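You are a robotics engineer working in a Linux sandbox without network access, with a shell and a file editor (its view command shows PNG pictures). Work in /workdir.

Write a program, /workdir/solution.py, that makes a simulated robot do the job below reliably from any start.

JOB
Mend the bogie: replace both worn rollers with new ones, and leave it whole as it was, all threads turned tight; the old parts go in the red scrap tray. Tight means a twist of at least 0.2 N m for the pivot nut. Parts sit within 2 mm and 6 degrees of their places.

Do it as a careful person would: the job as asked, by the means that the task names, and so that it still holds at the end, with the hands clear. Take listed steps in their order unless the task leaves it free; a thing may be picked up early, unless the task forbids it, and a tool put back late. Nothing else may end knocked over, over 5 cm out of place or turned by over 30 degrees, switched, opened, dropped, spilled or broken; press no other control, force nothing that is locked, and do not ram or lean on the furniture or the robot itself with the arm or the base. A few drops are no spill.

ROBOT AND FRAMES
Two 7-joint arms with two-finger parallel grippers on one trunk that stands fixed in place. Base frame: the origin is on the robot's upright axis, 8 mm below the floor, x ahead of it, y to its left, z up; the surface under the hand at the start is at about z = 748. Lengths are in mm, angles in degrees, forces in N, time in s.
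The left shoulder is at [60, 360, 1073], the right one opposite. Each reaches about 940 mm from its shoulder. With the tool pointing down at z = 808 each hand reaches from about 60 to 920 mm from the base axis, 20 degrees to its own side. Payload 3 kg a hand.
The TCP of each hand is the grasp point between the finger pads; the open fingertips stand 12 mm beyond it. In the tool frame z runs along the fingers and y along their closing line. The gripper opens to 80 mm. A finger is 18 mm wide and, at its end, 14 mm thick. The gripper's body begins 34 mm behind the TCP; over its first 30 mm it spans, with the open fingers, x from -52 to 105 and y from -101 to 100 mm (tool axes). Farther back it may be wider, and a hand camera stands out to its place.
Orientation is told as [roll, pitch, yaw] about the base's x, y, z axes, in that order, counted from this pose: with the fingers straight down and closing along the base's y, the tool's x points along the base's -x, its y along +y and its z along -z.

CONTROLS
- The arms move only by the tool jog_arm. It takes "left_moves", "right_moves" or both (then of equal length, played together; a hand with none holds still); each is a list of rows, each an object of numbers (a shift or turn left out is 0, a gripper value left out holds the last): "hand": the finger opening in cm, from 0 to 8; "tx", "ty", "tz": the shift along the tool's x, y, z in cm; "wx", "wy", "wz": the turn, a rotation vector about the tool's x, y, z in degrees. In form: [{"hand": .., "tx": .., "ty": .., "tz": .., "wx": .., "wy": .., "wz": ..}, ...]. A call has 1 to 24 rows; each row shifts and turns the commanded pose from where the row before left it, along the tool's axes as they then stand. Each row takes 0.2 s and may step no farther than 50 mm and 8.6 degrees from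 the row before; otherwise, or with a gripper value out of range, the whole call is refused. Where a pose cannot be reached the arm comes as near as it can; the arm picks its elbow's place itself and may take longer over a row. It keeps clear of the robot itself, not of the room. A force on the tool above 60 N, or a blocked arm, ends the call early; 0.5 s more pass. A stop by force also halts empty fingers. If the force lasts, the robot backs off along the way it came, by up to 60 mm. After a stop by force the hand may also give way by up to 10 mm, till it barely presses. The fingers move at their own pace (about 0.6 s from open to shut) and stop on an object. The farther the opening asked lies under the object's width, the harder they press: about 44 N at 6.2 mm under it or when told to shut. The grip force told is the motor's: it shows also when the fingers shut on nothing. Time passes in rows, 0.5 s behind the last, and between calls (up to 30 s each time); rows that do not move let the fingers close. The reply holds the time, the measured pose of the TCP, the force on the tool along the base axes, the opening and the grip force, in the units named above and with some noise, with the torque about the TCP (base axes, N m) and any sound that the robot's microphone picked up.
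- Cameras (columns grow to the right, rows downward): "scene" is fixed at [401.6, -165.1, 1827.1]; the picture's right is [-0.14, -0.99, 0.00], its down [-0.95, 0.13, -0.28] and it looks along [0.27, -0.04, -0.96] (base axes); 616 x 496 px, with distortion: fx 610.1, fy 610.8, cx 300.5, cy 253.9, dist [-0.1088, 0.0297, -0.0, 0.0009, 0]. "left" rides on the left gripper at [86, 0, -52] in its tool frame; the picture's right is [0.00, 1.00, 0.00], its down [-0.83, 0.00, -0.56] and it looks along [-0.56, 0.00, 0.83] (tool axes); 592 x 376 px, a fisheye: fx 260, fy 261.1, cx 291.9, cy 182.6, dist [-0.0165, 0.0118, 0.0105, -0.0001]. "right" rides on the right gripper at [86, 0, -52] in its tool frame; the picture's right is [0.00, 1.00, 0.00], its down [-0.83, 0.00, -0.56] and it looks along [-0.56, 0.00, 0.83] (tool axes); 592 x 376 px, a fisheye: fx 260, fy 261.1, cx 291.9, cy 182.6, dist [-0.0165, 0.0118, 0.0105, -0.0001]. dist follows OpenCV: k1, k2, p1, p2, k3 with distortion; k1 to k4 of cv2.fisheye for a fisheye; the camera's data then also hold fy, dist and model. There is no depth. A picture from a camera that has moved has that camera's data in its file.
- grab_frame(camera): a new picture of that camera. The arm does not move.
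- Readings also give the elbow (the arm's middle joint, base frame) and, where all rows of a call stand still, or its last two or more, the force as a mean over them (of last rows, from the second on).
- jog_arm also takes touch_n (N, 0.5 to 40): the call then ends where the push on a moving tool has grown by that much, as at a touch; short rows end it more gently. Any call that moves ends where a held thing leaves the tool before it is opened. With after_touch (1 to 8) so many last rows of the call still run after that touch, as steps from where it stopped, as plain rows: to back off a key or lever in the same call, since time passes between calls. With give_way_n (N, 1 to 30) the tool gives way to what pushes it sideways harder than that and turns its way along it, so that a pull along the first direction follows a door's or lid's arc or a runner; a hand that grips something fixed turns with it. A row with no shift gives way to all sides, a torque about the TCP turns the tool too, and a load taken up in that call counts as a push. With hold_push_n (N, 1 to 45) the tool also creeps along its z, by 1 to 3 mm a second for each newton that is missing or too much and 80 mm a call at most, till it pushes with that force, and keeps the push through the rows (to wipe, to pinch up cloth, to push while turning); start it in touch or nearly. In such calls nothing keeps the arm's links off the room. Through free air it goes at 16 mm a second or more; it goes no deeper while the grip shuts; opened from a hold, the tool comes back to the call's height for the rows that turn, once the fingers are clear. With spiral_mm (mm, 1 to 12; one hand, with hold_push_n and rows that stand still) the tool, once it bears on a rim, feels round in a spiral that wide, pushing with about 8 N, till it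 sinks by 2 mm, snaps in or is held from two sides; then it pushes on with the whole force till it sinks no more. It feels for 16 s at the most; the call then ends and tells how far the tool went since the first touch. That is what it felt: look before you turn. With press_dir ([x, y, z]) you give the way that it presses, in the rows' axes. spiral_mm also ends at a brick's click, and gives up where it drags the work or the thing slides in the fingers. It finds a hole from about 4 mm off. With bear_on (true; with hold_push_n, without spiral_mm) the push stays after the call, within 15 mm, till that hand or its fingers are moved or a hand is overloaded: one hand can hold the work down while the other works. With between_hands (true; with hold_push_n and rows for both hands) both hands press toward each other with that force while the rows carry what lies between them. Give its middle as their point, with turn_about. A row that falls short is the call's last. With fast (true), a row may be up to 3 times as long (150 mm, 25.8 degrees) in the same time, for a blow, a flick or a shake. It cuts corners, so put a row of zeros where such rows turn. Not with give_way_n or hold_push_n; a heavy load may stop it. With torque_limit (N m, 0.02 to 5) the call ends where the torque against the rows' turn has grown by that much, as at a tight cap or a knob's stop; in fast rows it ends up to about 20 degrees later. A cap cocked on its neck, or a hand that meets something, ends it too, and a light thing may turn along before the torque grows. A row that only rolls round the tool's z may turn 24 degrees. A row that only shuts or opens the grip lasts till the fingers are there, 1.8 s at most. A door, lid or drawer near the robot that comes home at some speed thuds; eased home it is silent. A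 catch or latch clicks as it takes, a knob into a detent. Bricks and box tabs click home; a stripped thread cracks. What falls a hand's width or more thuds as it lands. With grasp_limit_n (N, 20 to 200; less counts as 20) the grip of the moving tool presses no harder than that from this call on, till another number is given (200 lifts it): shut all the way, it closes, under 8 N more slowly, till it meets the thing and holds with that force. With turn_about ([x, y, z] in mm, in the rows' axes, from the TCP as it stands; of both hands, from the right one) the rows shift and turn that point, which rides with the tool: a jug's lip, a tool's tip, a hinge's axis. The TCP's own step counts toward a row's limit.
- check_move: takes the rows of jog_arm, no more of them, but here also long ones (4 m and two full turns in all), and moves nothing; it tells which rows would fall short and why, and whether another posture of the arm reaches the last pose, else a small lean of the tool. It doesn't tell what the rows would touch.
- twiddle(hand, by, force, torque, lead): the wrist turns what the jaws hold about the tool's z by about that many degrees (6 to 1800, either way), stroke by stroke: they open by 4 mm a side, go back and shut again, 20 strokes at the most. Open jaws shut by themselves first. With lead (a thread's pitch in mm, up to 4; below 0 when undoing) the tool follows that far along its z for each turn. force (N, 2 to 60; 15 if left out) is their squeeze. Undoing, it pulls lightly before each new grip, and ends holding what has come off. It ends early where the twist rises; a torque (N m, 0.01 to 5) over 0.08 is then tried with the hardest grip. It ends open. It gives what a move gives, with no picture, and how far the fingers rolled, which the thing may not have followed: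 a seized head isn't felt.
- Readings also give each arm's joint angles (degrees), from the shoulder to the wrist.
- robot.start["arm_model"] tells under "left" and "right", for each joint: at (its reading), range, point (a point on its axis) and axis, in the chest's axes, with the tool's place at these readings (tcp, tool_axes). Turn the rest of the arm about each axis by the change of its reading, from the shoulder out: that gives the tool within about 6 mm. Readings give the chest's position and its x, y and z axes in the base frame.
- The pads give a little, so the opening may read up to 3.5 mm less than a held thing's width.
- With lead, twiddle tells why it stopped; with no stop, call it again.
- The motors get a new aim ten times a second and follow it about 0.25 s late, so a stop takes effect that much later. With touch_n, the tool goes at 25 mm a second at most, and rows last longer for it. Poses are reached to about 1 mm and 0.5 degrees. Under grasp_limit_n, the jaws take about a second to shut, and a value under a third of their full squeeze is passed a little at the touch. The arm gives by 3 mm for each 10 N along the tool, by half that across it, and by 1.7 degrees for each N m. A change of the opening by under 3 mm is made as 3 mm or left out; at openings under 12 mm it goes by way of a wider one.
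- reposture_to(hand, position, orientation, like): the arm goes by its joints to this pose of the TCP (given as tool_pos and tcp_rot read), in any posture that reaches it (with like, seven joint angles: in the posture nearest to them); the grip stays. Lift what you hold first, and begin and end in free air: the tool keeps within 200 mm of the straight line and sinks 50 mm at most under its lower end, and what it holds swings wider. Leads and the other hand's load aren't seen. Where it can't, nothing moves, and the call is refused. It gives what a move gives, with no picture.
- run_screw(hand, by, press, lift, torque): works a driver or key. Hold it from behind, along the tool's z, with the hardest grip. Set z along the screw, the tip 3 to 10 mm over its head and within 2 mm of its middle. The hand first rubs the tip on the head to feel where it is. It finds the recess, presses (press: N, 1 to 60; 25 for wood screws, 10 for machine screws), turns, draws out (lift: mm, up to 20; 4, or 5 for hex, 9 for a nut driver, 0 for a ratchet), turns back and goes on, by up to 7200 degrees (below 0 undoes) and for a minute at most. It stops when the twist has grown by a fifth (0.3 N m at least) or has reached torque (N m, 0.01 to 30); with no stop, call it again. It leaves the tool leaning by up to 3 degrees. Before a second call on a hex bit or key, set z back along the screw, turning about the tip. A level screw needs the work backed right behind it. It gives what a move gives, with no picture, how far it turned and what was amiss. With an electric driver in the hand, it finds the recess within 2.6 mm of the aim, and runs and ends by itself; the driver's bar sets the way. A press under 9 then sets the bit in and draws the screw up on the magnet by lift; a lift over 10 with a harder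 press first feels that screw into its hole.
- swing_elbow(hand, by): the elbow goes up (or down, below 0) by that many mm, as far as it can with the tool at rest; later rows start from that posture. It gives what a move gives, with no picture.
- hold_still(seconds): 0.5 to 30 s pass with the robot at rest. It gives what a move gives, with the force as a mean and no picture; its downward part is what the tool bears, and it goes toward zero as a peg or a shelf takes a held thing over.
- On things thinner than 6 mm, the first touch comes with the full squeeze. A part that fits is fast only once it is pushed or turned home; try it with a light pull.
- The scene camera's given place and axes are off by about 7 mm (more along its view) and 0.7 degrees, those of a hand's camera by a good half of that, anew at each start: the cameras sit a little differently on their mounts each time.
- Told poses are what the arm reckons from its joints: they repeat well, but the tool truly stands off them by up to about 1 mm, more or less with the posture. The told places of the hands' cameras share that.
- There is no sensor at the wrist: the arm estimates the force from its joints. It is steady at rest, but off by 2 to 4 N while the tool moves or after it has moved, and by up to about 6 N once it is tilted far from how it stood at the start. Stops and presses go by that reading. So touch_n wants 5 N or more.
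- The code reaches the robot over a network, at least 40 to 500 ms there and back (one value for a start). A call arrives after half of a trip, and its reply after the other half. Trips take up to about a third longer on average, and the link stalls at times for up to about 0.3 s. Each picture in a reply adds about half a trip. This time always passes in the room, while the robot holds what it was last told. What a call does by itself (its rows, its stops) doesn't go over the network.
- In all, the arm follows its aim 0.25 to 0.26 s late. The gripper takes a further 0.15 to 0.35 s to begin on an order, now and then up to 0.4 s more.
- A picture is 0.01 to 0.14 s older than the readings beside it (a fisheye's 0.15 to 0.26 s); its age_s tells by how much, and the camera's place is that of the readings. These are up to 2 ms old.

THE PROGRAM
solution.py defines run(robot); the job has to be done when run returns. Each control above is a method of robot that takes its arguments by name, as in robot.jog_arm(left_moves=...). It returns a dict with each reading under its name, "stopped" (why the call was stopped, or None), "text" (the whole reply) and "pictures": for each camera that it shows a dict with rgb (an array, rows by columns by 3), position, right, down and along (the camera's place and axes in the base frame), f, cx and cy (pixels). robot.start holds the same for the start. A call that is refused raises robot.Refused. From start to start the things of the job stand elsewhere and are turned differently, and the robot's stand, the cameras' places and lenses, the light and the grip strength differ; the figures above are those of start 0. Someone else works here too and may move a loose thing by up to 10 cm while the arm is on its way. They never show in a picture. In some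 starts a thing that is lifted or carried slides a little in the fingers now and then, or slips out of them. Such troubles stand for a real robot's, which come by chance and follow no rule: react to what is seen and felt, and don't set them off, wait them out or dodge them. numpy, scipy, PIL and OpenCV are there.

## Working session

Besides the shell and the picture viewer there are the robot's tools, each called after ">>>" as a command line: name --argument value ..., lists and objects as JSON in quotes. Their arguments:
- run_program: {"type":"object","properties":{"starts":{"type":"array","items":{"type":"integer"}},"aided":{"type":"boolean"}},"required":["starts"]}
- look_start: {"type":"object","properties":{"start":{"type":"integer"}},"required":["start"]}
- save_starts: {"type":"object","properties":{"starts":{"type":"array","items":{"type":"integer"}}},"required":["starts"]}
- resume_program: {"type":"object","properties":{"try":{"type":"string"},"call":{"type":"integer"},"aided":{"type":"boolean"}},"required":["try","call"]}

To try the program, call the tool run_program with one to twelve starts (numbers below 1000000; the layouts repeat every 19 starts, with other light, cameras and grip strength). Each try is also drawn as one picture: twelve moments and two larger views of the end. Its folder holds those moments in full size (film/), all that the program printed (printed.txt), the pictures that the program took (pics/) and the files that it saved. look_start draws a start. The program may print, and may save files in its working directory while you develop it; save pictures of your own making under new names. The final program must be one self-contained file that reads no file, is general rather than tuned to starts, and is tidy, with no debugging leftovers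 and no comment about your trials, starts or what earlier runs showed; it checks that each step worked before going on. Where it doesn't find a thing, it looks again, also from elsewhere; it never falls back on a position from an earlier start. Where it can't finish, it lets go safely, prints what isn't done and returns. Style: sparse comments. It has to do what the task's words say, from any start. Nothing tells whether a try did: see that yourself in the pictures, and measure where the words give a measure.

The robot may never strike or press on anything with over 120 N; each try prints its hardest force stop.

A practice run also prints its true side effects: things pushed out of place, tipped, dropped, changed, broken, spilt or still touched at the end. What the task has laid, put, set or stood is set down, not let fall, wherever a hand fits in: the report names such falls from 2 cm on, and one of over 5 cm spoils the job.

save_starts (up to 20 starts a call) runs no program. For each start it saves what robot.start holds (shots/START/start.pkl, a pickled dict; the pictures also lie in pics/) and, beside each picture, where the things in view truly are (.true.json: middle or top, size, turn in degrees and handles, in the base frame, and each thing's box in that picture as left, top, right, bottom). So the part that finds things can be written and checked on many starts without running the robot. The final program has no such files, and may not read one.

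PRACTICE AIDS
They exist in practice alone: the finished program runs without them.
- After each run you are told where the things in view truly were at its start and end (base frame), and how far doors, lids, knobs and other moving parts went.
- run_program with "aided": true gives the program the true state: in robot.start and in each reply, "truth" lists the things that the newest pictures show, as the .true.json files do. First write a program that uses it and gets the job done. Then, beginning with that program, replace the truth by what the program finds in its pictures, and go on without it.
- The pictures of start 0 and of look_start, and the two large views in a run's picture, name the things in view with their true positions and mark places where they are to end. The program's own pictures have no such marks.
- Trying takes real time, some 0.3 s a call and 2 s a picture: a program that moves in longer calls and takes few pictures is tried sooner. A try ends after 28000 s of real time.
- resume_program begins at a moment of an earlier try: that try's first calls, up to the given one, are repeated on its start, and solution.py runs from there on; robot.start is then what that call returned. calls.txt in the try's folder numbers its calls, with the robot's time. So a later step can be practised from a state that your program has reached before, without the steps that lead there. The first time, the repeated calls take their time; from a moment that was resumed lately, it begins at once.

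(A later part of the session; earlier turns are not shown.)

```bash
cd /workdir; cat dev/p4_arm.py; cat dev/nutlie.py
```

```text
STILL = {"tx": 0.0}
SHORTEST_STRETCH, EASY_STRETCH, LONGEST_STRETCH = 300.0, 690.0, 710.0
ROLL_MIDDLE = -45.0
EASY_POSTURE = vec(0, -22, 0, 141, 0, 62, 0)
HAND_BAR = [((-20, 20), (y, y + 17), (-50, -33)) for y in range(-102, 102, 17)]
HAND_BODY = np.vstack([
    lattice((-16, 16), (-96, 96), (-33, -33), step=11), lattice((-24, 24), (-104, 104), (-98, -50), step=16),
    lattice((-57, -30), (-17, 17), (-86, -44), step=14), lattice((95, 95), (-15, 15), (-46, -46), step=10),
    lattice((35, 113), (-15, 15), (-64, -64), step=15), lattice((-26, 26), (-100, -48), (-160, -110), step=18),
    *(circle(50, count=20) - UP * z for z in range(96, 161, 16))])
WRIST_UNDERSIDE = np.vstack([circle(r, count=r // 3) for r in (12, 31, 50)]) - UP * 65


def hand_points(opening):
    return np.vstack([HAND_BODY] + [lattice(*box, step=10) for box in finger_boxes(opening)])


def moves_through(poses):
    return [a.inverse() @ b for a, b in zip(poses, poses[1:])]


def rows_through(poses):
    return [dict(zip(("tx", "ty", "tz", "wx", "wy", "wz"), [*(move.p / 10).tolist(), *rotvec(move.R).tolist()]))
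            for move in moves_through(poses)]


class Arm:
    """One arm with its camera.

    load is the item in the jaws, held its pose in the tool frame and span its width between the fingers.
    target is the tool pose that the arm is working toward, and mishaps are the targets that gave trouble.
    """

    def __init__(self, robot, hand, readings):
        self.robot, self.hand, self.readings = robot, hand, readings
        self.side = 1 if hand == "left" else -1
        self.shoulder = vec(60, 360 * self.side, 0) + readings["chest position"]
        self.home = Pose(vec(480, 400 * self.side, 1080), aim(0))
        self.mount, self.cast = np.zeros(6), None
        self.load = self.held = self.span = None
        self.target, self.mishaps = self.home, []

    def read(self, name):
        return self.readings[f"{self.hand}_{name}"]

    @property
    def pose(self):
        turned = Rotation.from_euler("xyz", self.read("tcp_rot"), degrees=True).as_matrix()
        return Pose(vec(*self.read("tool_pos")), turned @ FINGERS_DOWN)

    @property
    def opening(self):
        return self.read("gripper_width")

    def load_over(self, place):
        return (self.pose @ self.held).p[2] - place.p[2]

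    def azimuth(self, point):
        return bearing(point - self.shoulder)

    def wrist(self, tool):
        flange = tool.p - 207 * tool.R[:, 2]
        inward = self.shoulder - flange
        inward -= tool.R[:, 2] * (inward @ tool.R[:, 2])
        return flange + 88 * inward / norm(inward)

    def stretch(self, tool):
        return norm(self.wrist(tool) - self.shoulder)

    def roll(self, tool):
        """How far the last joint stands from the middle of its range."""
        return wrap(self.side * (yaw_of(tool.R) - self.azimuth(tool.p)) - ROLL_MIDDLE)

    def within_reach(self, tool, *allowed):
        """The pose, shifted level toward the shoulder or away from it till the arm's stretch is an allowed one."""
        stretch = self.stretch(tool)
        shift = np.clip(stretch, min([SHORTEST_STRETCH - 15, *allowed]), max([EASY_STRETCH, *allowed])) - stretch
        return Pose(tool.p + spin(self.azimuth(tool.p))[:, 0] * shift, tool.R)

    def viewpoint(self, point, height, swing=0):
        """A tool pose that high above the point and aimed at it."""
        for tilt in (10, 20, 30, 40) if abs(swing) < 45 else (10,):
            R = aim(self.azimuth(point) + swing, tilt)
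            tool = Pose(point + R[:, 2] * height / R[2, 2], R)
            if self.stretch(tool) < EASY_STRETCH:
                break
        return self.within_reach(tool)

    def mishap(self, what):
        self.mishaps.append(self.target)
        return Trouble(what)

    def call(self, control, **arguments):
        try:
            reply = getattr(self.robot, control)(**arguments)
        except self.robot.Refused as refusal:
            raise Trouble(f"{control} was refused: {refusal}") from refusal
        self.readings.update(reply)
        return reply["stopped"]

    def jog(self, rows, **options):
        """Plays the rows and tells why they stopped, if they did."""
        for k in range(0, len(rows), 24):
            stopped = self.call("jog_arm", **{f"{self.hand}_moves": rows[k:k + 24]}, **options)
            if self.load:
                self.check_load(stopped)
            if stopped:
                return stopped
        return None

    def check_load(self, stopped):
        if stopped and "left the tool" in stopped:
            self.call("hold_still", seconds=1)
        if self.opening < max(self.span - 12, 3):
            item, self.load = self.load, None
            item.pose, item.lost = self.pose @ self.held, True
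            raise Trouble(f"the {item.part.name} slipped out")

    def way(self, goal, count, via):
        """Poses from here to the goal, by a way that stays within reach and keeps the last joint in range."""
        start = self.pose
        swing = wrap(yaw_of(goal.R) - yaw_of(start.R))
        slew = self.azimuth(goal.p) - self.azimuth(start.p)
        roll = self.read("joint angles")[6] - ROLL_MIDDLE
        swing = min((swing + k for k in (0, -360, 360)), key=lambda s: abs(roll + self.side * (s - slew)))
        bend = rotvec(start.R.T @ spin(-swing) @ goal.R)
        corners, shares = np.array([start.p, *via, goal.p]), np.arange(1, count) / count
        between = [Pose(point, spin(swing * share) @ start.R @ turn(bend * share))
                   for point, share in zip(along(corners, corners, shares), shares)]
        if via or abs(swing) > 10:
            between = [self.within_reach(pose, self.stretch(start), self.stretch(goal)) for pose in between]
        return [start, *between, goal]

    def path(self, goal, step, via=()):
        count = 1
        while count < 1000:
            poses = self.way(goal, count, via)
            excess = max(max(norm(move.p) / step, norm(rotvec(move.R)) / 6.5) for move in moves_through(poses))
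            if excess <= 1:
                return poses
            count = int(np.ceil(count * excess))
        raise self.mishap(f"the {self.hand} arm has no way there")

    def rows(self, goal, step):
        return rows_through(self.path(goal, step))

    def is_at(self, goal, within):
        return norm(self.pose.p - goal.p) < within and norm(rotvec(self.pose.R.T @ goal.R)) < within

    def move(self, goal, step=40, opening=None, within=3.0):
        for _ in range(3):
            rows = self.rows(goal, min(step, 30) if self.load else step) + [STILL] * (1 + (within < 2))
            if opening is not None:
                rows[0]["hand"] = opening / 10
            stopped = self.jog(rows)
            if stopped:
                raise self.mishap(f"the {self.hand} arm was stopped: {stopped}")
            if self.is_at(goal, within):
                return
        if not self.is_at(goal, 3):
            raise self.mishap(f"the {self.hand} arm falls short")

    def pass_through(self, poses):
        for leg in np.array_split(np.arange(len(poses)), 1 + len(poses) // 23):
            stopped = self.jog(rows_through([self.pose, *(poses[k] for k in leg)]) + [STILL])
            if stopped or not self.is_at(poses[leg[-1]], 4):
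                raise self.mishap(f"the {self.hand} arm did not get through: {stopped or 'it falls short'}")

    def is_twisted(self):
        return np.abs(self.read("joint angles") - EASY_POSTURE)[[0, 2, 4]].max() > 95

    def untwist(self):
        self.jog(self.rows(self.home, 30))
        self.call("reposture_to", hand=self.hand, position=self.home.p.tolist(), orientation=[0, 0, 0],
                  like=EASY_POSTURE.tolist())

    def rise(self, z, step=40):
        if self.pose.p[2] < z - 3:
            self.move(self.pose.at_height(z), step, within=5)

    def creep(self, goal, touch=7, step=4):
        """Moves slowly to the goal; tells whether something was touched on the way."""
        return bool(self.jog(self.rows(goal, step) + [STILL], touch_n=touch))

    def bear_down(self, rows, force, **options):
        return self.jog(rows, hold_push_n=force, press_dir=(self.pose.R.T @ -UP).tolist(), **options)

    def jaws(self, opening):
        self.jog([{"hand": min(opening, 80) / 10}])

    def look(self):
        picture = self.robot.grab_frame(camera=self.hand)["pictures"][self.hand]
        tool = self.pose
        screens = [tool.place(lattice(*box, step=200)) for box in HAND_BAR + finger_boxes(self.opening)]
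        view = View(picture, self.mount, screens, self.cast)
        self.cast = view.cast
        return view

    def check_grip(self):
        """Measures how far the load has slid in the jaws and, if that does not fit, tipped; returns the picture."""
        part, held, tool, view = self.load.part, self.held, self.pose, self.look()
        twist, best = float(part is PLATE), 0.38
        slides = [(0, z, 0) for z in range(-part.height // 10, part.height // 2 + 1, 2 + part.height // 15)]
        tips = product((-9, 0, 9), (0, 9), range(-24, 25, 12))
        for offsets, freedom, doubt in ((slides, [0.3 if part is NUT else 0.7, 0.3, 4, 0.1, 0.1, twist], 0),
                                        (tips, [4, 0.4, 4, 0.5, 6, 3 * twist], 0.17)):
            starts = [tool @ Pose(vec(x, 0, z), turn([0, pitch, 0])) @ held for x, z, pitch in [(0, 0, 0), *offsets]]
            fits = [fit(part, start, [view], freedom, tool.R, spans=(14, 10, 6, 4, 3)) for start in starts]
            scores = [agreement(part, pose, [view]) - doubt for pose in fits]
            scores[0] += 0.05
            if max(scores) > best:
                best, self.held = max(scores), tool.inverse() @ fits[int(np.argmax(scores))]
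            if best > 0.65 or part is NUT:
                break
        return view

    def press_home(self, seat, entry):
        """Pushes the load down its pin while it sinks; if it stands on the pin's end, circles to find the way in."""
        before = np.inf
        while 1.5 < self.load_over(seat) < before - 3:
            before = self.load_over(seat)
            self.bear_down([STILL] * 6, 14)
        if self.load_over(seat) > 3:
            self.check_grip()
        if self.load_over(seat) > seat_tolerance(entry):
            self.bear_down([STILL] * 4, 12, spiral_mm=5 if self.load_over(seat) > entry - 6 else 2)



def _exp(j):
    rng=np.random.default_rng(int(abs(j.bogie.p[0]*1000)))
    nut=j.nut; j.transfer(nut,j.on_bench(nut))
    for k in range(3):
        spots=j.free_spots(nut,14); spot=spots[rng.integers(len(spots))]; y0=rng.uniform(0,180)
        def poses():
            ways=[resting(NUT,spin(y0+y)@turn([0,77,0])@f,h) for y in(0,20,40,180,200,220) for f in(np.eye(3),UPSIDE_DOWN) for h in(7,)]
            return [Pose(s+w.p,w.R) for w in ways for s in(spot,)]
        j.transfer(nut,Goal(poses,lambda:lean(nut.pose.R)>45,hover=7,toll=-20))
        t0=_S['t']; nut.lost=True; nut.pose=Pose(nut.pose.p+vec(rng.uniform(0,130),rng.uniform(-100,100),0),np.eye(3))
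        j.transfer(nut,j.on_bench(nut)); print('%.0fs'%(_S['t']-t0),end=' ')
    j.transfer(nut,j.onto_bogie(nut)); nut.lost=True; j.find(nut); print('seated',nut.seated,'gap %.1f'%j.see_nut())
Job.steps=lambda j:[('survey',j.survey),('exp',lambda:_exp(j))]
_S['tr']=7
```

```bash
cd /workdir; cat dev/p3_vision.py
```

```text
def ramp(x, low, high):
    return np.clip((x - low) / (high - low), 0, 1)


def chroma(colours):
    return np.log((colours[:, [0, 2]] + 0.5) / (colours[:, [1]] + 0.5))


def blurred(image, sigma):
    return cv2.GaussianBlur(image, (0, 0), sigma)


def doubled(x, y):
    """The vector with its angle doubled and its length squared, so that opposite directions count alike."""
    return np.stack([x * x - y * y, 2 * x * y], -1)


def grain_of(rgb):
    """The doubled normal of the edge at each pixel; its length nears 1 on any plain edge, faint or strong."""
    logs = np.log(blurred(rgb, 0.7) + 10)
    light = logs.mean(2, keepdims=True)
    dy, dx = np.gradient(np.dstack([light, logs - light]), axis=(0, 1))
    return blurred(doubled(dx, dy).sum(2) / ((dx * dx + dy * dy).sum(2, keepdims=True) + 0.001), 0.6)


def sample(image, uv, how=cv2.INTER_LINEAR):
    flat = uv.reshape(-1, uv.shape[-2], 2).astype(np.float32)
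    values = cv2.remap(image, flat, None, how, borderMode=cv2.BORDER_REPLICATE)
    return values.reshape(uv.shape[:-1] + image.shape[2:])


class View:
    """A picture with its camera.

    mount is the camera's measured offset from its told place, and cast its tint, if known. screens are convex bodies
    close to it that block the view; solids stand on the bench and hide what is behind them.
    """

    def __init__(self, picture, mount, screens=(), cast=None):
        self.lens, self.mount, self.screens = picture, mount, screens
        self.told = np.array(picture["position"], float)
        self.axes = Rotation.from_matrix(np.column_stack([picture[k] for k in ("right", "down", "along")])).as_matrix()
        self.fisheye = picture.get("model") == "fisheye"
        self.tones, self.solids = {}, []
        self.open = self.open_pixels()
        self.cast = self.bench_cast() if cast is None else cast
        self.rgb = self.balanced()

    def open_pixels(self):
        v, u = np.indices(self.lens["rgb"].shape[:2])
        mask = ((u > 2) & (u < u.max() - 2) & (v > 2) & (v < v.max() - 2)).astype(np.uint8)
        if self.fisheye:
            mask[np.hypot(u - self.lens["cx"], v - self.lens["cy"]) > 0.48 * u.max()] = 0
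        for points in self.screens:
            outline = cv2.convexHull(np.rint(self.project(points)).astype(np.int32))
            cv2.fillConvexPoly(mask, outline, 0)
            cv2.polylines(mask, [outline], True, 0, 8)
        return mask

    def bench_cast(self):
        uv = self.project(lattice((540, 880), (-400, 400), (BENCH, BENCH), step=10))
        return np.median(chroma(sample(cv2.blur(self.lens["rgb"], (5, 5)), uv[self.shows(uv)])), 0)

    def balanced(self):
        """The colours, scaled so that the grey bench reads 100."""
        x = cv2.blur(self.lens["rgb"], (5, 5))[::4, ::4].reshape(-1, 3)
        exposed = (x.min(1) > 15) & (x.max(1) < 245)
        grey, cast = x, self.cast
        for radius in (0.2, 0.12, 0.08):
            near = x[exposed & (np.linalg.norm(chroma(x) - cast, axis=1) < radius)]
            if len(near) > 50:
                grey, cast = near, np.median(chroma(near), 0)
        white = np.exp([cast[0], 0, cast[1]]) * max(np.median(grey[:, 1]), 1)
        return (self.lens["rgb"] * (100 / white)).astype(np.float32)

    def tone(self, name):
        """How much each pixel looks like the named colour, from 0 to 1."""
        if name not in self.tones:
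            r, g, b = cv2.split(blurred(self.rgb, 0.7))
            warmth = (r - b) / (r + b + 10)
            hue = (g - b) / np.maximum(r - b, 1)
            light = np.log(r + g + b + 30)

            def corners():
                grain = self.tone("grain")
                return blurred(np.linalg.norm(grain, axis=2), 3) - np.linalg.norm(blurred(grain, 3), axis=2)

            def plain():
                smooth = cv2.medianBlur(light, 5)
                even = cv2.morphologyEx(smooth, cv2.MORPH_GRADIENT, np.ones((5, 5))) < 0.2
                tint = cv2.blur(np.dstack([warmth, (2 * g - r - b) / (2 * g + r + b + 20)]), (5, 5))
                return even & (np.abs(tint).max(2) < 0.08) & (np.abs(smooth - np.log(330)) < 0.7)

            makers = {
                "bench": plain,
                "blue": lambda: ramp(-warmth, 0, 0.35) * ramp((b - g) / (b + g + 10), -0.08, -0.01),
                "orange": lambda: ramp(warmth, 0.1, 0.65) * ramp(hue, 0.08, 0.24) * ramp(-hue, -0.7, -0.52),
                "brown": lambda: ramp(warmth, 0.05, 0.25) * ramp(hue, 0.12, 0.26) * ramp(-r, -110, -80),
                "red": lambda: ramp(warmth, 0.08, 0.35) * ramp(-hue, -0.4, -0.25),
                "steel": corners,
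                "grain": lambda: grain_of(self.rgb),
                "shade": lambda: np.dstack([2.5 * light, 2.5 * warmth]),
            }
            self.tones[name] = makers[name]().astype(np.float32)
        return self.tones[name]

    def frame(self, mount=None):
        mount = self.mount if mount is None else mount
        return Pose(self.told + self.axes @ mount[:3], self.axes @ turn(mount[3:]))

    def project(self, points, mount=None):
        eye, axes = self.frame(mount)
        c = (points - eye) @ axes
        k = self.lens["dist"]
        r = np.hypot(c[..., 0], c[..., 1]) + 1e-9
        if self.fisheye:
            a = np.minimum(np.arctan2(r, c[..., 2]), 1.6)
            bent = a * np.polyval([k[3], k[2], k[1], k[0], 1], a * a)
        else:
            a = np.minimum(r / np.maximum(c[..., 2], 1e-6), 1.2)
            bent = a * np.polyval([k[4], k[1], k[0], 1], a * a)
        return np.stack([self.lens["cx"] + self.lens["f"] * bent * c[..., 0] / r,
                         self.lens["cy"] + self.lens["fy"] * bent * c[..., 1] / r], -1)

    def shows(self, uv):
        return sample(self.open, uv, cv2.INTER_NEAREST) > 0

    def unhidden(self, points):
        flat = points.reshape(-1, 3)
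        clear = np.ones(len(flat), bool)
        if self.solids:
            rays = self.told - flat
            steps = flat + np.arange(6, 200, 9)[:, None, None] * rays / np.linalg.norm(rays, axis=1, keepdims=True)
            low = steps[..., 2] < max(s[-1] for s in self.solids)
            clear[np.nonzero(low)[1][inside(steps[low], self.solids, 2.5)]] = False
        return clear.reshape(points.shape[:-1])


def spaced(loop, gauge, count):
    """Points spread along a closed line, evenly as measured on gauge, and the points just after them."""
    loop, gauge = np.vstack([loop, loop[:1]]), np.vstack([gauge, gauge[:1]])
    return [along(loop, gauge, (np.arange(count) + shift) / count) for shift in (0.5, 0.6)]


def contour(part, pose, view, count=100):
    """Points of the part's visible edges (part frame) and their normals in the picture, out of the material."""
    eye = pose.inverse().place(view.frame().p)
    rays = part.hull - eye
    ahead = -eye / norm(eye)
    flat = (rays @ np.linalg.svd(ahead[None])[2][1:].T) / np.maximum(rays @ ahead, 1)[:, None]
    order = cv2.convexHull((flat * 1000).astype(np.float32), returnPoints=False)[:, 0]
    loops = [(*spaced(part.hull[order], flat[order], count), 1)]
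    if abs(eye[2]) > part.height / 2 + 0.25 * norm(eye):
        for rim in part.rims:
            rim = rim + UP * np.sign(eye[2]) * part.height / 2
            loops.append((*spaced(rim, rim, int(count * norm(np.ptp(rim, axis=0)) / (3 * part.width)) + 12), -1))
    if part is NUT:
        facing = (HEXAGON + np.roll(HEXAGON, 1, 0)) @ eye / part.width > part.width / 2 + 0.15 * norm(eye)
        for corner in HEXAGON[facing & np.roll(facing, -1)]:
            crease = corner + np.outer(np.linspace(-0.4, 0.4, count // 7), UP * part.height)
            loops.append((crease, crease + UP, 1))
    points, normals = [], []
    for here, onward, sign in loops:
        a, b = view.project(pose.place(here)), view.project(pose.place(onward))
        n = (b - a)[:, ::-1] * [1, -1]
        n /= np.linalg.norm(n, axis=1, keepdims=True) + 1e-12
        points.append(here)
        normals.append(n * sign * np.copysign(1, np.sum(n * (a - a.mean(0)))))
    return np.vstack(points), np.vstack(normals)


def find_edges(part, pose, view, span):
    """Seeks the part's edge within span px of each contour point; also counts the points that are in sight."""
    points, normals = contour(part, pose, view)
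    uv = view.project(pose.place(points))
    offsets = np.arange(-span - 3, span + 3.01, 0.5)
    line = uv[:, None] + offsets[:, None] * normals[:, None]
    side = normals[:, None, ::-1] * [1, -1]
    shiny = part.tone == "steel"
    image = view.tone("shade" if shiny else part.tone)
    profile = np.mean([sample(image, line + k * side) for k in (-1.2, 0, 1.2)], 0)
    s = np.arange(-3, 3.01, 0.5)
    kernel = -s * np.exp(-s * s / 3.5)
    step = cv2.filter2D(profile, -1, kernel[None] / kernel[:6].sum())[:, 6:-6]
    if shiny:
        step = np.linalg.norm(step, axis=2)
        step = step / (0.6 + step)
    offsets = offsets[6:-6]
    best = np.argmax(step * (1 - 0.4 * (offsets / span) ** 2), 1).clip(1, len(offsets) - 2)
    before, peak, after = (step[np.arange(len(best)), best + k] for k in (-1, 0, 1))
    shift = offsets[best] + 0.5 * np.clip((before - after) / np.minimum(2 * (before - 2 * peak + after), -1e-6), -1, 1)
    shown = view.shows(uv) & view.unhidden(pose.place(points))
    found = shown & (peak > 0.2) & (np.abs(shift) < span - 0.4)
    return points[found], normals[found], (uv + shift[:, None] * normals)[found], shown.sum()


def agreement(part, pose, views, least=40):
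    """Share of the part's contour that meets an edge in the pictures; at least so many points are counted."""
    hits = total = 0
    for view in views:
        within = 1 + min(part.width, 56) / 80 * view.lens["f"] / norm(view.told - pose.p)
        points, normals, edges, count = find_edges(part, pose, view, within + 2)
        hits += np.sum(np.abs(np.sum((view.project(pose.place(points)) - edges) * normals, 1)) < within)
        total += count
    return hits / max(total, least)


def fit(part, pose, views, freedom, axes=np.eye(3), spans=(8, 5, 3, 3), calibrate=False):
    """Fits the part's contour to the pictures. freedom: likely shifts (mm) and turns (degrees) about axes.

    With calibrate, the mount of the one camera that took them is measured as well.
    """
    spread = np.concatenate([np.maximum(freedom, 1e-3), vec(2.5, 2.5, 6, 0.35, 0.35, 0.35)])[:12 if calibrate else 6]
    x = np.concatenate([np.zeros(6), views[0].mount])[:len(spread)]

    def placed(x):
        return Pose(pose.p + axes @ x[:3], turn(axes @ x[3:6]) @ pose.R)

    def misses(x, edges):
        guess, mount = placed(x), x[6:] if calibrate else None
        return np.concatenate([np.sum((view.project(guess.place(points), mount) - seen) * normals, 1)
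                               for view, (points, normals, seen, _) in zip(views, edges)])

    for span in spans:
        edges = [find_edges(part, placed(x), view, span) for view in views]
        r = misses(x, edges)
        J = np.column_stack([(misses(x + d, edges) - r) / 0.01 for d in 0.01 * np.eye(len(x))])
        change = np.zeros(len(x))
        for scale in (span / 2, span / 4, span / 6, span / 6):
            weight = 0.5 / (1 + ((r + J @ change) / scale) ** 2)
            change = -np.linalg.solve((J.T * weight) @ J + np.diag(spread ** -2.0),
                                      (J.T * weight) @ r + x / spread ** 2)
        x = x + change
        if calibrate:
            views[0].mount[:] = x[6:]
            for view in views:
                view.open = view.open_pixels()
    return placed(x)


def contrast(part, pose, views, shifts=np.zeros((1, 3))):
    """How much more of the part's colour lies just inside its outline than just outside, for each shift.

    The nut mirrors its surroundings, so for it this tells how well the edges in the pictures follow its own.
    """
    total = count = 0
    for view in views:
        points, normals = contour(part if part is NUT else part._replace(rims=()), pose, view, 48)
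        uv = view.project(pose.place(points) + shifts[:, None])
        if part is NUT:
            step = np.sum(sample(view.tone("grain"), uv) * doubled(*normals.T), -1)
        else:
            reach = normals * max(2, min(part.width / 9, 6) * view.lens["f"] / norm(view.told - pose.p))
            step = sample(view.tone(part.tone), uv - reach) - sample(view.tone(part.tone), uv + reach)
        shown = view.shows(uv) & view.unhidden(pose.place(points))
        total, count = total + np.sum(step * shown, 1), count + shown.sum(1)
    return total / np.maximum(count, 45 * len(views) if part is NUT else 30)


def sits_at(part, seat, views):
    yaws, least = (range(0, 60, 12), 0.45) if part is NUT else ([0], 0.28)
    fits = [fit(part, Pose(seat.p, seat.R @ spin(yaw)), views, sliding(part, seat, 1, 3)) for yaw in yaws]
    return any(contrast(part, pose, views)[0] > least and agreement(part, pose, views) > 0.5
               and norm(pose.p - seat.p) < 3.5 for pose in fits)


def blobs(part, views, area, z):
    """Places at the height z where the pictures show much of the part's colour, the plainest first."""
    xs, ys = (np.arange(centre - half, centre + half, part.width / 8) for centre, half in zip(*area))
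    points = np.stack([*np.meshgrid(xs, ys, indexing="ij"), np.full((len(xs), len(ys)), z)], -1)
    total = count = 0
    for view in views:
        uv = view.project(points)
        shown = view.shows(uv) & view.unhidden(points)
        total, count = total + sample(view.tone(part.tone), uv) * shown, count + shown
    mean = (total / np.maximum(count, 1)).astype(np.float32)
    heat = blurred(mean, 3) - 0.8 * blurred(mean, 9)
    peaks = (heat == cv2.dilate(heat, np.ones((7, 7)))) & (heat > 0.05)
    return points[peaks][np.argsort(-heat[peaks])]


Match = namedtuple("Match", "merit agreement contrast pose")


def search(part, views, ways, area, possible=np.any, loose_z=0.0):
    """Matches of the part lying in one of the given ways, the best first; three views also show it lying askew."""
    reach, count, spans = (10, 10, (3, 3, 3)) if part is NUT else (size_of(part) / 2, 6, (8, 8, 5, 3, 3))
    shifts = lattice((-reach, reach), (-reach, reach), (0, 0), step=size_of(part) / 12)
    if part is NUT:
        shifts = np.vstack([shifts, shifts + UP * (TRAY_FLOOR + 1)])
    seeds = blobs(part, views, area, np.median([way.p[2] for way in ways]))
    found = []
    for seed in [seed for seed in seeds if possible(seed)][:count]:
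        guesses = [Pose(vec(seed[0], seed[1], way.p[2]), way.R) for way in ways]
        scores = np.array([contrast(part, guess, views, shifts) for guess in guesses])
        options = []
        for k in [k for k in np.argsort(-scores.max(1))[:3] if scores[k].max() > 0.15]:
            pose = Pose(guesses[k].p + shifts[scores[k].argmax()], guesses[k].R)
            askew = sliding(part, pose, 10, 10) if part is NUT else [10] * 6
            for freedom, weight in [(sliding(part, pose, 10, loose_z), 1)] + [(askew, 0.8)] * (len(views) > 2):
                pose = fit(part, pose, views, freedom, spans=spans)
                agreed, score = agreement(part, pose, views, 30 + 35 * len(views)), contrast(part, pose, views)[0]
                options.append(Match(weight * agreed * score, agreed, score, pose))
        found += sorted(options, key=lambda match: -match.merit)[:1]
    return sorted(found, key=lambda match: -match.merit)


class BenchMap:
    """Tells how far a point is from the bench's edge and from things that are not part of the job."""
    STEP = 5.0
    CORNER = vec(250, -800)

    def __init__(self, views, z, solids, middle):
        xs, ys = (self.CORNER[k] + self.STEP * np.arange(n) for k, n in enumerate((200, 320)))
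        points = np.stack([*np.meshgrid(xs, ys, indexing="ij"), np.full((len(xs), len(ys)), z)], -1)
        bare = gaps(points.reshape(-1, 3), solids).min(1).reshape(points.shape[:2]) < 30
        for view in views:
            uv = view.project(points)
            seen = view.shows(uv) & (sample(view.tone("bench"), uv) > 0.5)
            patches = ndimage.label(ndimage.binary_opening(seen, np.ones((5, 5))))[0]
            bare |= np.isin(patches, patches[(patches > 0) & (points[..., 0] < middle[0])])
        patches = ndimage.label(ndimage.binary_opening(bare, np.ones((5, 5))))[0]
        bench = patches == patches[self.cell(middle)]
        holes = ndimage.label(~bench)[0]
        bench |= (np.bincount(holes.ravel()) * self.STEP ** 2 < 2500)[holes]
        self.distance = self.STEP * (ndimage.distance_transform_edt(bench) - ndimage.distance_transform_edt(~bench))
        self.surface = self.STEP * ndimage.distance_transform_edt(self.distance > -130) > 130

    def cell(self, points):
        index = np.clip(np.rint((points[..., :2] - self.CORNER) / self.STEP).astype(int), 0, [199, 319])
        return index[..., 0], index[..., 1]

    def room(self, points):
        return self.distance[self.cell(points)]

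    def holds(self, point):
        return self.surface[self.cell(point)]
```

```bash
cd /workdir; for s in 51 182; do echo == $s; cat runs/041_start$s/printed.txt | cut -c1-400; grep -n -i "falls short\|Trouble\|short" runs/041_start$s/trace.txt | cut -c1-220 | head -30; done; cat dev/trace.py
```

```text
== 51
t270 TROUBLE pick the jaws did not close on the pivot nut
t303 TROUBLE follow the pivot nut is no longer where it was
78s t487 TROUBLE follow the pivot nut is no longer where it was
t538 TROUBLE put the right arm did not get through: it falls short
Stopped because the pivot nut could not be brought to its place (the pivot nut is no longer where it was; the right arm did not get through: it falls short). Not done: exp.
The right arm could not withdraw: the right arm falls short.
109:!! TROUBLE in pick : the jaws did not close on the pivot nut
128:!! TROUBLE in follow : the pivot nut is no longer where it was
249:!! TROUBLE in follow : the pivot nut is no longer where it was
280:!! TROUBLE in put : the right arm did not get through: it falls short
296:!! TROUBLE in put : the right arm did not get through: it falls short
309:!! TROUBLE in put : the right arm did not get through: it falls short
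315:!! TROUBLE in transfer : the pivot nut could not be brought to its place (the pivot nut is no longer where it was; the right arm did not get through: it falls short)
321:!! TROUBLE in put : the right arm did not get through: it falls short
331:!! TROUBLE in put : the right arm did not get through: it falls short
347:!! TROUBLE in put : the right arm did not get through: it falls short
== 182
101s t540 TROUBLE follow the pivot nut is no longer where it was
132s t653 TROUBLE follow the pivot nut is no longer where it was
t719 TROUBLE find the left arm falls short
t734 TROUBLE find the left arm falls short
Stopped because the pivot nut could not be brought to its place (the left arm falls short; the pivot nut is no longer where it was). Not done: exp.
The left arm could not withdraw: the left arm falls short.
270:!! TROUBLE in follow : the pivot nut is no longer where it was
350:!! TROUBLE in follow : the pivot nut is no longer where it was
395:!! TROUBLE in find : the left arm falls short
414:!! TROUBLE in find : the left arm falls short
433:!! TROUBLE in find : the left arm falls short
448:!! TROUBLE in transfer : the pivot nut could not be brought to its place (the left arm falls short; the pivot nut is no longer where it was)


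# ---- development tracing (not part of the final program)
import pickle as _pk, traceback as _tb, time as _time
_LOG=[]; _TXT=open('trace.txt','w'); _S={'n':0,'truth':{},'t':0,'views':0}
def _say(*a):
    print(*a,file=_TXT); _TXT.flush()
def _f(v,d=1): return '['+' '.join('%.*f'%(d,x) for x in v)+']'
def _P(p): return '%s y%.1f l%.1f'%(_f(p.p),bearing(p.R[:,0]),lean(p.R))
class _Proxy:
    def __init__(s,r): s.r=r; s.start=r.start; s.Refused=r.Refused
    def __getattr__(s,name):
        def f(**k):
            o=getattr(s.r,name)(**k); _S['n']+=1
            _LOG.append((name,k,{a:b for a,b in o.items() if a not in('scene','left','right')}))
            if name=='grab_frame':
                _S['views']+=1; tr=o.get('truth') or []
                _S['truth']=tr
                _say('%d   pic#%d %s'%(_S['n'],_S['views']-1,k['camera']),'; '.join('%s %s y%.0f t%.0f'%(t['name'],_f(t['centre'],0),t['yaw'],t['tilt']) for t in tr if 'centre' in t and _S.get((t['name'],tuple(t['centre'])))is None))
                for t in tr:
                    if 'centre' in t: _S[(t['name'],tuple(t['centre']))]=1
            elif 'left_tool_pos' in o:
                h=k.get('hand') or ('left' if 'left_moves' in k else 'right'); _S['t']=o['t']
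                _say('%d   %s t%.0f %s %s %s w%.1f F%s q%s %s %s'%(_S['n'],name,o['t'],h[0],_f(o[h+'_tool_pos']),_f(o[h+'_tcp_rot']),o[h+'_gripper_width'],_f(o[h+'_force'],0),_f(o[h+'_joint angles'],0),
                     {a:b for a,b in k.items() if not a.endswith('moves') and a not in('hand','press_dir')} or '',('STOP '+o['stopped'].replace('stopped in row','r').replace(' (right hand)','').replace(' (left hand)','').replace('the force on the tool changed by as much as was asked','touch').split('; the commanded')[0][:150] if o['stopped'] else '')+(' SOUND %s'%[(a,b) for a,b in o.items() if 'sound' in a or 'hear' in a or 'micro' in a] if any('sound' in a or 'hear' in a or 'micro' in a for a in o) else '')+(' rolled %s'%o['fingers rolled'] if 'fingers rolled' in o else '')))
            return o
        return f
def _err(part,pose):
    nm={'scrap tray':'red steel tray'}.get(part.name,part.name); c=[t for t in _S['truth'] if t['name']==nm and 'centre' in t]
    if not c: return ''
    t=min(c,key=lambda t:norm(pose.p-t['centre']))
    return 'ERR %s dy%.1f tilt%.0f'%(_f(pose.p-t['centre']),wrap(bearing(pose.R[:,0])-t['yaw'],60 if part is NUT else 180) if part.name in('pivot nut','side plate','scrap tray') else 0,t['tilt'])
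def _wrap(cls,name,after=None):
    g=getattr(cls,name)
    def f(self,*a,**k):
        if after is None: _say('>>',name,' '.join(x.part.name for x in a if isinstance(x,Item)))
        try: r=g(self,*a,**k)
        except Trouble as e:
            if not getattr(e,'told',0): e.told=1; _say('!! TROUBLE in',name,':',e); _S['tr']=_S.get('tr',0)+1; 'slipped out' not in str(e)[:32] and _S['tr']<12 and print('t%.0f TROUBLE'%_S['t'],name,str(e)[:110])
            raise
        if after: _say('--',name,after(self,r,*a,**k))
        return r
    setattr(cls,name,f)
_ag=agreement
_LAST={}
_look=Arm.look
def _l(self):
    v=_look(self); _LAST['v']=v; return v
Arm.look=_l
for _n in ('drag','survey','transfer','pick','put','find','comb_bench','unscrew','tighten','recover','withdraw'): _wrap(Job,_n)
def _q(part,pose,views): return '%s ag%.2f co%.2f %s'%(_P(pose),_ag(part,pose,views),contrast(part,pose,views)[0],_err(part,pose))
_wrap(Job,'follow',lambda s,r,i,v:'%s %s %s'%(i.part.name,r,_q(i.part,i.pose,[v])))
_wrap(Job,'recognise',lambda s,r,i,v,*a:'%s %s seated=%s %s'%(i.part.name,r,i.seated,_q(i.part,i.pose,v)))
_sa=sits_at
def sits_at(p,seat,v):
    r=_sa(p,seat,v); _say('-- sits_at %s %s %s'%(p.name,r,_q(p,fit(p,seat,v,[1,1,3,0,0,3]),v))); return r
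_wrap(Arm,'check_grip',lambda a,r:'held %s %s | %s'%(_f(a.held.p),_f(rotvec(a.held.R)),_q(a.load.part,a.pose@a.held,[r])))
_wrap(Job,'see_nut',lambda s,r:'gap %.1f %s'%(r,_q(NUT,s.nut.pose,[_LAST['v']])))
_wrap(Job,'nut_holds',lambda s,r:str(r))
_wrap(Job,'measure_bogie',lambda s,r,p:'%s mounts %s %s'%(r and _q(PLATE,s.bogie.raised(104),r[:5]),_f(s.arms[0].mount,2),_f(s.arms[1].mount,2))+(' helper ag %.2f'%_ag(PLATE,s.bogie.raised(104),r[5:]) if r else ''))
_wrap(Job,'best_grip',lambda s,r,i,p:r and '%s %s yaw %.0f tilt %.0f'%(r[0].hand,_f(r[1].p),yaw_of(r[1].R),lean(r[1].R)))
_wrap(Job,'best_drag',lambda s,r,i:r and '%s %s yaw %.0f tilt %.0f by %s'%(r[0].hand,_f(r[1].p),yaw_of(r[1].R),lean(r[1].R),_f(r[2],0)))
_run=run; _init=Job.__init__
def _i(self,r): _init(self,r); _S['job']=self
Job.__init__=_i
def run(robot):
    try: _run(_Proxy(robot))
    except Exception: _say(_tb.format_exc()); raise
    finally:
        j=_S['job']; _pk.dump(_LOG,open('log.pkl','wb'))
        _pk.dump(dict(mounts={a.hand:a.mount for a in j.arms},bogie=j.bogie and tuple(j.bogie)),open('state.pkl','wb'))
```

```bash
cd /workdir; sed -n 268,325p runs/041_start51/trace.txt | grep -v "pic#[0-9]* [a-z]* $" | cut -c1-200; echo; sed -n 378,450p runs/041_start182/trace.txt | grep -v "pic#[0-9]* [a-z]* $" | cut -c1-170
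```

```text
186   jog_arm t519 r [606.8 -159.4 811.9] [0.2 -30.0 -7.6] w36.7 F[0 2 -1] q[-17 35 35 124 -100 27 109]  
-- follow pivot nut True [606.1 -158.7 742.5] y0.1 l0.0 ag0.91 co0.67 ERR [-1.9 -0.7 0.5] dy1.1 tilt0
188   jog_arm t521 r [605.4 -158.5 799.0] [0.1 -30.0 0.1] w36.7 F[0 0 0] q[-17 37 34 122 -106 23 106]  
189   jog_arm t524 r [606.4 -159.0 756.3] [0.1 -30.1 0.1] w36.7 F[1 0 0] q[-16 44 32 119 -114 25 111] {'touch_n': 7} 
190   jog_arm t525 r [606.5 -159.2 756.2] [-0.3 -30.0 0.3] w24.1 F[1 -0 -0] q[-16 44 32 119 -113 25 111]  
191   jog_arm t527 r [606.3 -159.1 798.2] [-0.3 -30.0 0.3] w24.1 F[-0 0 -2] q[-17 37 33 122 -106 23 106]  
>> put 
192   pic#56 right pivot nut [608 -159 784] y60 t0
-- check_grip held [7.2 -0.1 12.6] [0.1 -150.0 0.3] | [606.3 -159.3 783.6] y0.1 l0.0 ag0.85 co0.54 ERR [-1.7 -0.3 -0.4] dy0.1 tilt0
193   jog_arm t533 r [597.5 -285.2 773.1] [-0.1 8.7 136.6] w24.1 F[1 -0 -1] q[-46 49 52 124 -76 43 -76]  
194   jog_arm t538 r [589.4 -385.5 780.2] [-0.2 38.5 -116.7] w24.1 F[-0 2 -2] q[-48 59 35 96 -163 -33 -106]  
!! TROUBLE in put : the right arm did not get through: it falls short
>> recover 
195   jog_arm t539 l [479.8 399.8 1079.2] [-0.1 0.0 0.1] w80.0 F[-2 1 -1] q[12 -23 -16 141 -7 62 0]  
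196   jog_arm t540 r [588.6 -384.4 805.0] [0.4 38.7 -116.3] w24.1 F[0 -0 -2] q[-49 55 36 98 -162 -33 -105]  
197   jog_arm t542 r [587.0 -383.0 821.7] [0.9 38.9 -116.5] w24.1 F[0 2 0] q[-51 53 38 100 -163 -33 -104]  
198   jog_arm t543 r [585.9 -381.7 839.5] [1.7 38.7 -116.5] w24.1 F[0 1 -1] q[-51 50 39 102 -162 -33 -103]  
199   jog_arm t544 r [585.9 -381.0 852.6] [1.9 38.7 -116.5] w24.1 F[0 3 -1] q[-53 49 41 103 -164 -33 -100]  
200   jog_arm t545 r [584.2 -379.7 869.5] [2.6 38.8 -116.6] w24.1 F[1 2 -2] q[-54 46 42 104 -163 -33 -100]  
201   jog_arm t546 r [583.2 -379.0 879.9] [3.3 39.0 -116.2] w24.1 F[2 2 -1] q[-55 45 43 105 -162 -33 -100]  
202   jog_arm t547 r [581.5 -377.3 896.9] [4.0 38.7 -116.6] w24.1 F[2 2 -1] q[-57 43 46 107 -164 -33 -97]  
203   jog_arm t548 r [581.2 -376.0 905.2] [4.6 39.0 -116.2] w24.1 F[1 2 -2] q[-58 42 47 107 -163 -33 -97]  
204   jog_arm t548 r [580.1 -375.9 910.8] [5.2 39.2 -116.4] w24.1 F[0 1 -2] q[-58 41 48 108 -163 -32 -97]  
>> put 
205   pic#57 right pivot nut [587 -365 905] y-41 t69; hand cleaner tin [849 -672 776] y-118 t0
-- check_grip held [7.2 0.1 10.8] [0.1 -150.0 0.3] | [586.6 -365.3 907.0] y-109.2 l69.4 ag0.88 co0.61 ERR [-0.4 -0.3 2.0] dy-8.2 tilt69
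206   jog_arm t550 r [580.6 -369.9 910.5] [5.2 38.0 -115.3] w24.1 F[0 1 -1] q[-56 40 47 108 -163 -33 -96]  
!! TROUBLE in put : the right arm did not get through: it falls short
>> recover 
207   jog_arm t551 l [479.6 400.4 1079.2] [-0.1 0.0 0.1] w80.0 F[-1 -1 -3] q[12 -23 -16 141 -7 62 0]  
208   jog_arm t552 r [579.5 -369.4 921.8] [5.7 38.2 -115.5] w24.1 F[0 2 -0] q[-58 39 48 109 -162 -33 -96]  
209   jog_arm t553 r [579.7 -368.0 927.1] [5.8 38.2 -115.5] w24.1 F[1 1 -1] q[-58 38 48 109 -162 -33 -96]  
210   jog_arm t554 r [579.0 -367.9 929.3] [6.6 38.0 -115.0] w24.1 F[2 1 -1] q[-58 37 48 109 -162 -33 -96]  
211   jog_arm t556 r [578.5 -367.8 934.7] [6.6 38.0 -115.5] w24.1 F[1 0 -1] q[-58 36 48 110 -161 -33 -96]  
212   jog_arm t557 r [578.5 -367.8 934.7] [6.6 38.0 -115.5] w24.1 F[2 0 -1] q[-58 36 48 110 -161 -33 -96]  
213   jog_arm t559 r [577.0 -367.7 934.3] [7.2 38.2 -114.6] w24.1 F[2 -0 -2] q[-59 37 49 110 -161 -33 -97]  
>> put 
214   pic#58 right pivot nut [584 -357 928] y-41 t69
-- check_grip held [7.1 -0.2 10.3] [0.1 -150.0 0.3] | [583.0 -357.3 930.7] y-105.2 l68.6 ag0.88 co0.59 ERR [-1.0 -0.3 2.7] dy-4.2 tilt69
215   jog_arm t560 r [577.4 -356.4 932.9] [7.5 36.2 -112.9] w24.1 F[2 -0 -2] q[-56 35 47 110 -162 -33 -95]  
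!! TROUBLE in put : the right arm did not get through: it falls short
>> recover 
216   jog_arm t561 l [479.5 400.5 1079.2] [-0.1 0.0 0.1] w80.0 F[-2 1 -1] q[12 -23 -16 141 -7 62 0]  
217   jog_arm t562 r [575.9 -355.9 933.2] [7.7 35.8 -112.4] w24.1 F[2 1 -2] q[-55 35 47 110 -163 -33 -95]  
218   jog_arm t563 r [574.5 -355.8 932.9] [7.7 35.9 -111.9] w24.1 F[2 0 -2] q[-56 35 48 110 -163 -33 -96]  
219   jog_arm t565 r [572.9 -355.3 933.2] [8.5 35.6 -111.0] w24.1 F[1 1 -2] q[-56 35 48 111 -163 -33 -96]  
!! TROUBLE in transfer : the pivot nut could not be brought to its place (the pivot nut is no longer where it was; the right arm did not get through: it falls short)
>> withdraw 
>> put 
220   pic#59 right pivot nut [579 -345 926] y-39 t66
-- check_grip held [7.2 -0.0 11.1] [0.1 -150.0 0.3] | [578.8 -344.5 928.4] y-101.0 l66.1 ag0.95 co0.62 ERR [-0.2 0.5 2.4] dy-2.0 tilt66
221   jog_arm t566 r [573.2 -352.0 932.7] [8.9 34.6 -110.3] w24.1 F[0 -0 -2] q[-55 34 47 111 -163 -32 -96]  
!! TROUBLE in put : the right arm did not get through: it falls short
>> recover 
222   jog_arm t567 l [479.7 400.2 1079.2] [-0.1 0.0 0.1] w80.0 F[-2 0 -1] q[12 -23 -16 141 -7 62 0]  
223   jog_arm t568 r [571.9 -352.0 932.6] [8.9 34.6 -109.7] w24.1 F[0 -0 -2] q[-55 34 47 111 -164 -33 -96]  
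224   jog_arm t569 r [571.1 -350.7 932.5] [9.1 34.2 -109.1] w24.1 F[1 -1 -2] q[-54 34 47 111 -164 -33 -96]  

267   jog_arm t700 l [597.7 -117.1 784.6] [-0.1 -30.0 0.0] w24.2 F[1 1 -0] q[20 52 27 94 -80 37 100]  
>> put 
268   pic#79 left pivot nut [600 -117 771] y61 t0
-- check_grip held [6.6 0.2 10.8] [-0.0 -149.9 0.1] | [597.4 -116.9 771.9] y0.0 l0.1 ag0.96 co0.49 ERR [-2.6 0.1 0.9] dy-1.0 tilt0
269   jog_arm t704 l [594.1 -151.8 771.6] [0.2 10.2 -72.5] w24.2 F[2 2 0] q[21 75 46 57 -52 76 -9]  
270   jog_arm t708 l [591.1 -186.0 825.6] [-0.1 46.8 -139.6] w24.2 F[1 2 1] q[38 69 34 58 -79 85 -56]  
271   pic#80 left pivot nut [602 -177 821] y-57 t77
-- check_grip held [6.6 0.4 10.8] [-0.0 -149.9 0.1] | [600.8 -178.3 823.0] y-139.6 l76.9 ag0.83 co0.50 ERR [-1.2 -1.3 2.0] dy-22.6 tilt77
272   jog_arm t710 l [591.0 -184.1 772.5] [-0.1 46.8 -139.5] w24.2 F[0 0 1] q[40 75 32 53 -80 82 -55]  
273   jog_arm t712 l [590.4 -184.5 754.6] [-0.1 46.8 -140.0] w24.2 F[-1 2 1] q[41 77 31 51 -80 81 -55] {'touch_n': 7} STOP r 7: touch
274   jog_arm t713 l [590.4 -184.4 754.6] [-0.1 46.8 -140.0] w50.4 F[-1 2 0] q[41 77 31 51 -80 81 -55]  
275   jog_arm t715 l [590.5 -184.2 780.1] [-0.1 46.8 -139.9] w50.4 F[-0 2 1] q[40 74 31 55 -79 82 -55]  
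276   jog_arm t716 l [590.3 -183.6 819.5] [-0.1 46.8 -140.0] w50.4 F[1 2 1] q[39 68 32 59 -78 83 -56]  
>> find pivot nut
277   jog_arm t717 l [591.1 -184.5 895.0] [-0.1 46.7 -140.0] w50.4 F[1 0 1] q[38 61 33 62 -75 86 -59]  
278   jog_arm t718 l [590.4 -183.9 895.0] [-0.1 46.8 -140.0] w50.4 F[1 0 2] q[38 61 33 62 -75 86 -59]  
279   jog_arm t719 l [590.3 -184.0 894.9] [-0.1 46.8 -140.0] w50.4 F[1 0 2] q[38 61 33 62 -75 86 -59]  
!! TROUBLE in find : the left arm falls short
>> recover 
280   jog_arm t720 l [590.4 -183.9 895.0] [-0.1 46.8 -140.0] w50.4 F[1 0 2] q[38 61 33 62 -75 86 -59]  
281   jog_arm t721 l [590.3 -184.0 895.0] [-0.1 46.8 -140.0] w50.4 F[1 0 2] q[38 61 33 62 -75 86 -59]  
282   jog_arm t722 l [590.3 -184.0 895.0] [-0.1 46.8 -140.0] w50.4 F[1 0 2] q[38 61 33 62 -75 86 -59]  
283   jog_arm t723 l [590.4 -183.9 895.0] [-0.1 46.8 -140.0] w50.4 F[1 0 2] q[38 61 33 62 -75 86 -59]  
284   jog_arm t724 l [590.3 -184.0 895.0] [-0.1 46.8 -140.0] w50.4 F[1 0 2] q[38 61 33 62 -75 86 -59]  
285   jog_arm t725 l [590.3 -184.0 895.0] [-0.1 46.8 -140.0] w50.4 F[1 0 2] q[38 61 33 62 -75 86 -59]  
286   jog_arm t726 l [590.4 -183.9 895.0] [-0.1 46.8 -140.0] w50.4 F[1 0 2] q[38 61 33 62 -75 86 -59]  
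287   jog_arm t727 l [590.3 -184.0 895.0] [-0.1 46.8 -140.0] w50.4 F[1 0 2] q[38 61 33 62 -75 86 -59]  
288   jog_arm t728 l [590.4 -183.9 895.0] [-0.1 46.8 -140.0] w50.4 F[1 0 2] q[38 61 33 62 -75 86 -59]  
289   jog_arm t729 l [590.4 -183.9 895.0] [-0.1 46.8 -140.0] w50.4 F[1 0 2] q[38 61 33 62 -75 86 -59]  
290   jog_arm t730 l [590.3 -184.0 895.0] [-0.1 46.8 -140.0] w50.4 F[1 0 2] q[38 61 33 62 -75 86 -59]  
291   jog_arm t730 l [590.4 -183.9 895.0] [-0.1 46.8 -140.0] w50.4 F[1 0 2] q[38 61 33 62 -75 86 -59]  
292   jog_arm t732 r [478.3 -400.2 1078.7] [0.1 0.0 -0.1] w79.7 F[-3 -1 1] q[-12 -23 6 141 3 62 -8]  
>> find pivot nut
293   jog_arm t732 l [590.4 -183.9 895.0] [-0.1 46.8 -140.0] w50.4 F[1 0 2] q[38 61 33 62 -75 86 -59]  
294   jog_arm t733 l [590.3 -184.0 895.0] [-0.1 46.8 -140.0] w50.4 F[1 0 2] q[38 61 33 62 -75 86 -59]  
295   jog_arm t734 l [590.4 -184.0 895.0] [-0.1 46.8 -140.0] w50.4 F[1 0 2] q[38 61 33 62 -75 86 -59]  
!! TROUBLE in find : the left arm falls short
>> recover 
296   jog_arm t735 l [590.4 -184.0 895.0] [-0.1 46.8 -140.0] w50.4 F[1 0 2] q[38 61 33 62 -75 86 -59]  
297   jog_arm t736 l [590.3 -184.0 895.0] [-0.1 46.8 -140.0] w50.4 F[1 0 2] q[38 61 33 62 -75 86 -59]  
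298   jog_arm t737 l [590.4 -183.9 895.0] [-0.1 46.8 -140.0] w50.4 F[1 0 2] q[38 61 33 62 -75 86 -59]  
299   jog_arm t738 l [590.3 -184.0 895.0] [-0.1 46.8 -140.0] w50.4 F[1 0 2] q[38 61 33 62 -75 86 -59]  
300   jog_arm t739 l [590.4 -183.9 895.0] [-0.1 46.8 -140.0] w50.4 F[1 0 2] q[38 61 33 62 -75 86 -59]  
301   jog_arm t740 l [590.3 -184.0 895.0] [-0.1 46.8 -140.0] w50.4 F[1 0 2] q[38 61 33 62 -75 86 -59]  
302   jog_arm t741 l [590.3 -184.0 895.0] [-0.1 46.8 -140.0] w50.4 F[1 0 2] q[38 61 33 62 -75 86 -59]  
303   jog_arm t742 l [590.4 -183.9 895.0] [-0.1 46.8 -140.0] w50.4 F[1 0 2] q[38 61 33 62 -75 86 -59]  
304   jog_arm t743 l [590.3 -184.0 895.0] [-0.1 46.8 -140.0] w50.4 F[1 0 2] q[38 61 33 62 -75 86 -59]  
305   jog_arm t744 l [590.3 -184.0 895.0] [-0.1 46.8 -140.0] w50.4 F[1 0 2] q[38 61 33 62 -75 86 -59]  
306   jog_arm t745 l [590.4 -183.9 895.0] [-0.1 46.8 -140.0] w50.4 F[1 0 2] q[38 61 33 62 -75 86 -59]  
307   jog_arm t746 l [590.3 -184.0 895.0] [-0.1 46.8 -140.0] w50.4 F[1 0 2] q[38 61 33 62 -75 86 -59]  
308   jog_arm t746 r [478.3 -400.2 1078.7] [0.1 0.0 -0.1] w79.7 F[-3 -1 1] q[-12 -23 6 141 3 62 -8]  
>> find pivot nut
309   jog_arm t747 l [590.3 -184.0 895.0] [-0.1 46.8 -140.0] w50.4 F[1 0 2] q[38 61 33 62 -75 86 -59]  
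310   jog_arm t748 l [590.3 -184.0 895.0] [-0.1 46.8 -140.0] w50.4 F[1 0 2] q[38 61 33 62 -75 86 -59]  
311   jog_arm t749 l [590.4 -183.9 895.0] [-0.1 46.8 -140.0] w50.4 F[1 0 2] q[38 61 33 62 -75 86 -59]  
!! TROUBLE in find : the left arm falls short
>> recover 
312   jog_arm t750 l [590.3 -184.0 895.0] [-0.1 46.8 -140.0] w50.4 F[1 0 2] q[38 61 33 62 -75 86 -59]  
313   jog_arm t751 l [590.4 -183.9 895.0] [-0.1 46.8 -140.0] w50.4 F[1 0 2] q[38 61 33 62 -75 86 -59]  
314   jog_arm t752 l [590.3 -184.0 895.0] [-0.1 46.8 -140.0] w50.4 F[1 0 2] q[38 61 33 62 -75 86 -59]  
315   jog_arm t753 l [590.3 -184.0 895.0] [-0.1 46.8 -140.0] w50.4 F[1 0 2] q[38 61 33 62 -75 86 -59]  
316   jog_arm t754 l [590.4 -183.9 895.0] [-0.1 46.8 -140.0] w50.4 F[1 0 2] q[38 61 33 62 -75 86 -59]  
317   jog_arm t755 l [590.3 -184.0 895.0] [-0.1 46.8 -140.0] w50.4 F[1 0 2] q[38 61 33 62 -75 86 -59]  
318   jog_arm t756 l [590.4 -183.9 895.0] [-0.1 46.8 -140.0] w50.4 F[1 0 2] q[38 61 33 62 -75 86 -59]  
319   jog_arm t757 l [590.3 -184.0 895.0] [-0.1 46.8 -140.0] w50.4 F[1 0 2] q[38 61 33 62 -75 86 -59]  
320   jog_arm t758 l [590.4 -183.9 895.0] [-0.1 46.8 -140.0] w50.4 F[1 0 2] q[38 61 33 62 -75 86 -59]  
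321   jog_arm t759 l [590.4 -183.9 895.0] [-0.1 46.8 -140.0] w50.4 F[1 0 2] q[38 61 33 62 -75 86 -59]  
322   jog_arm t760 l [590.3 -184.0 895.0] [-0.1 46.8 -140.0] w50.4 F[1 0 2] q[38 61 33 62 -75 86 -59]  
323   jog_arm t760 l [590.4 -184.0 895.0] [-0.1 46.8 -140.0] w50.4 F[1 0 2] q[38 61 33 62 -75 86 -59]  
324   jog_arm t762 r [478.3 -400.2 1078.7] [0.1 0.0 -0.1] w79.7 F[-3 -1 1] q[-12 -23 6 141 3 62 -8]  
!! TROUBLE in transfer : the pivot nut could not be brought to its place (the left arm falls short; the pivot nut is no longer where it was)
>> withdraw 
325   jog_arm t762 l [590.3 -184.0 895.0] [-0.1 46.8 -140.0] w50.4 F[1 0 2] q[38 61 33 62 -75 86 -59]  
```

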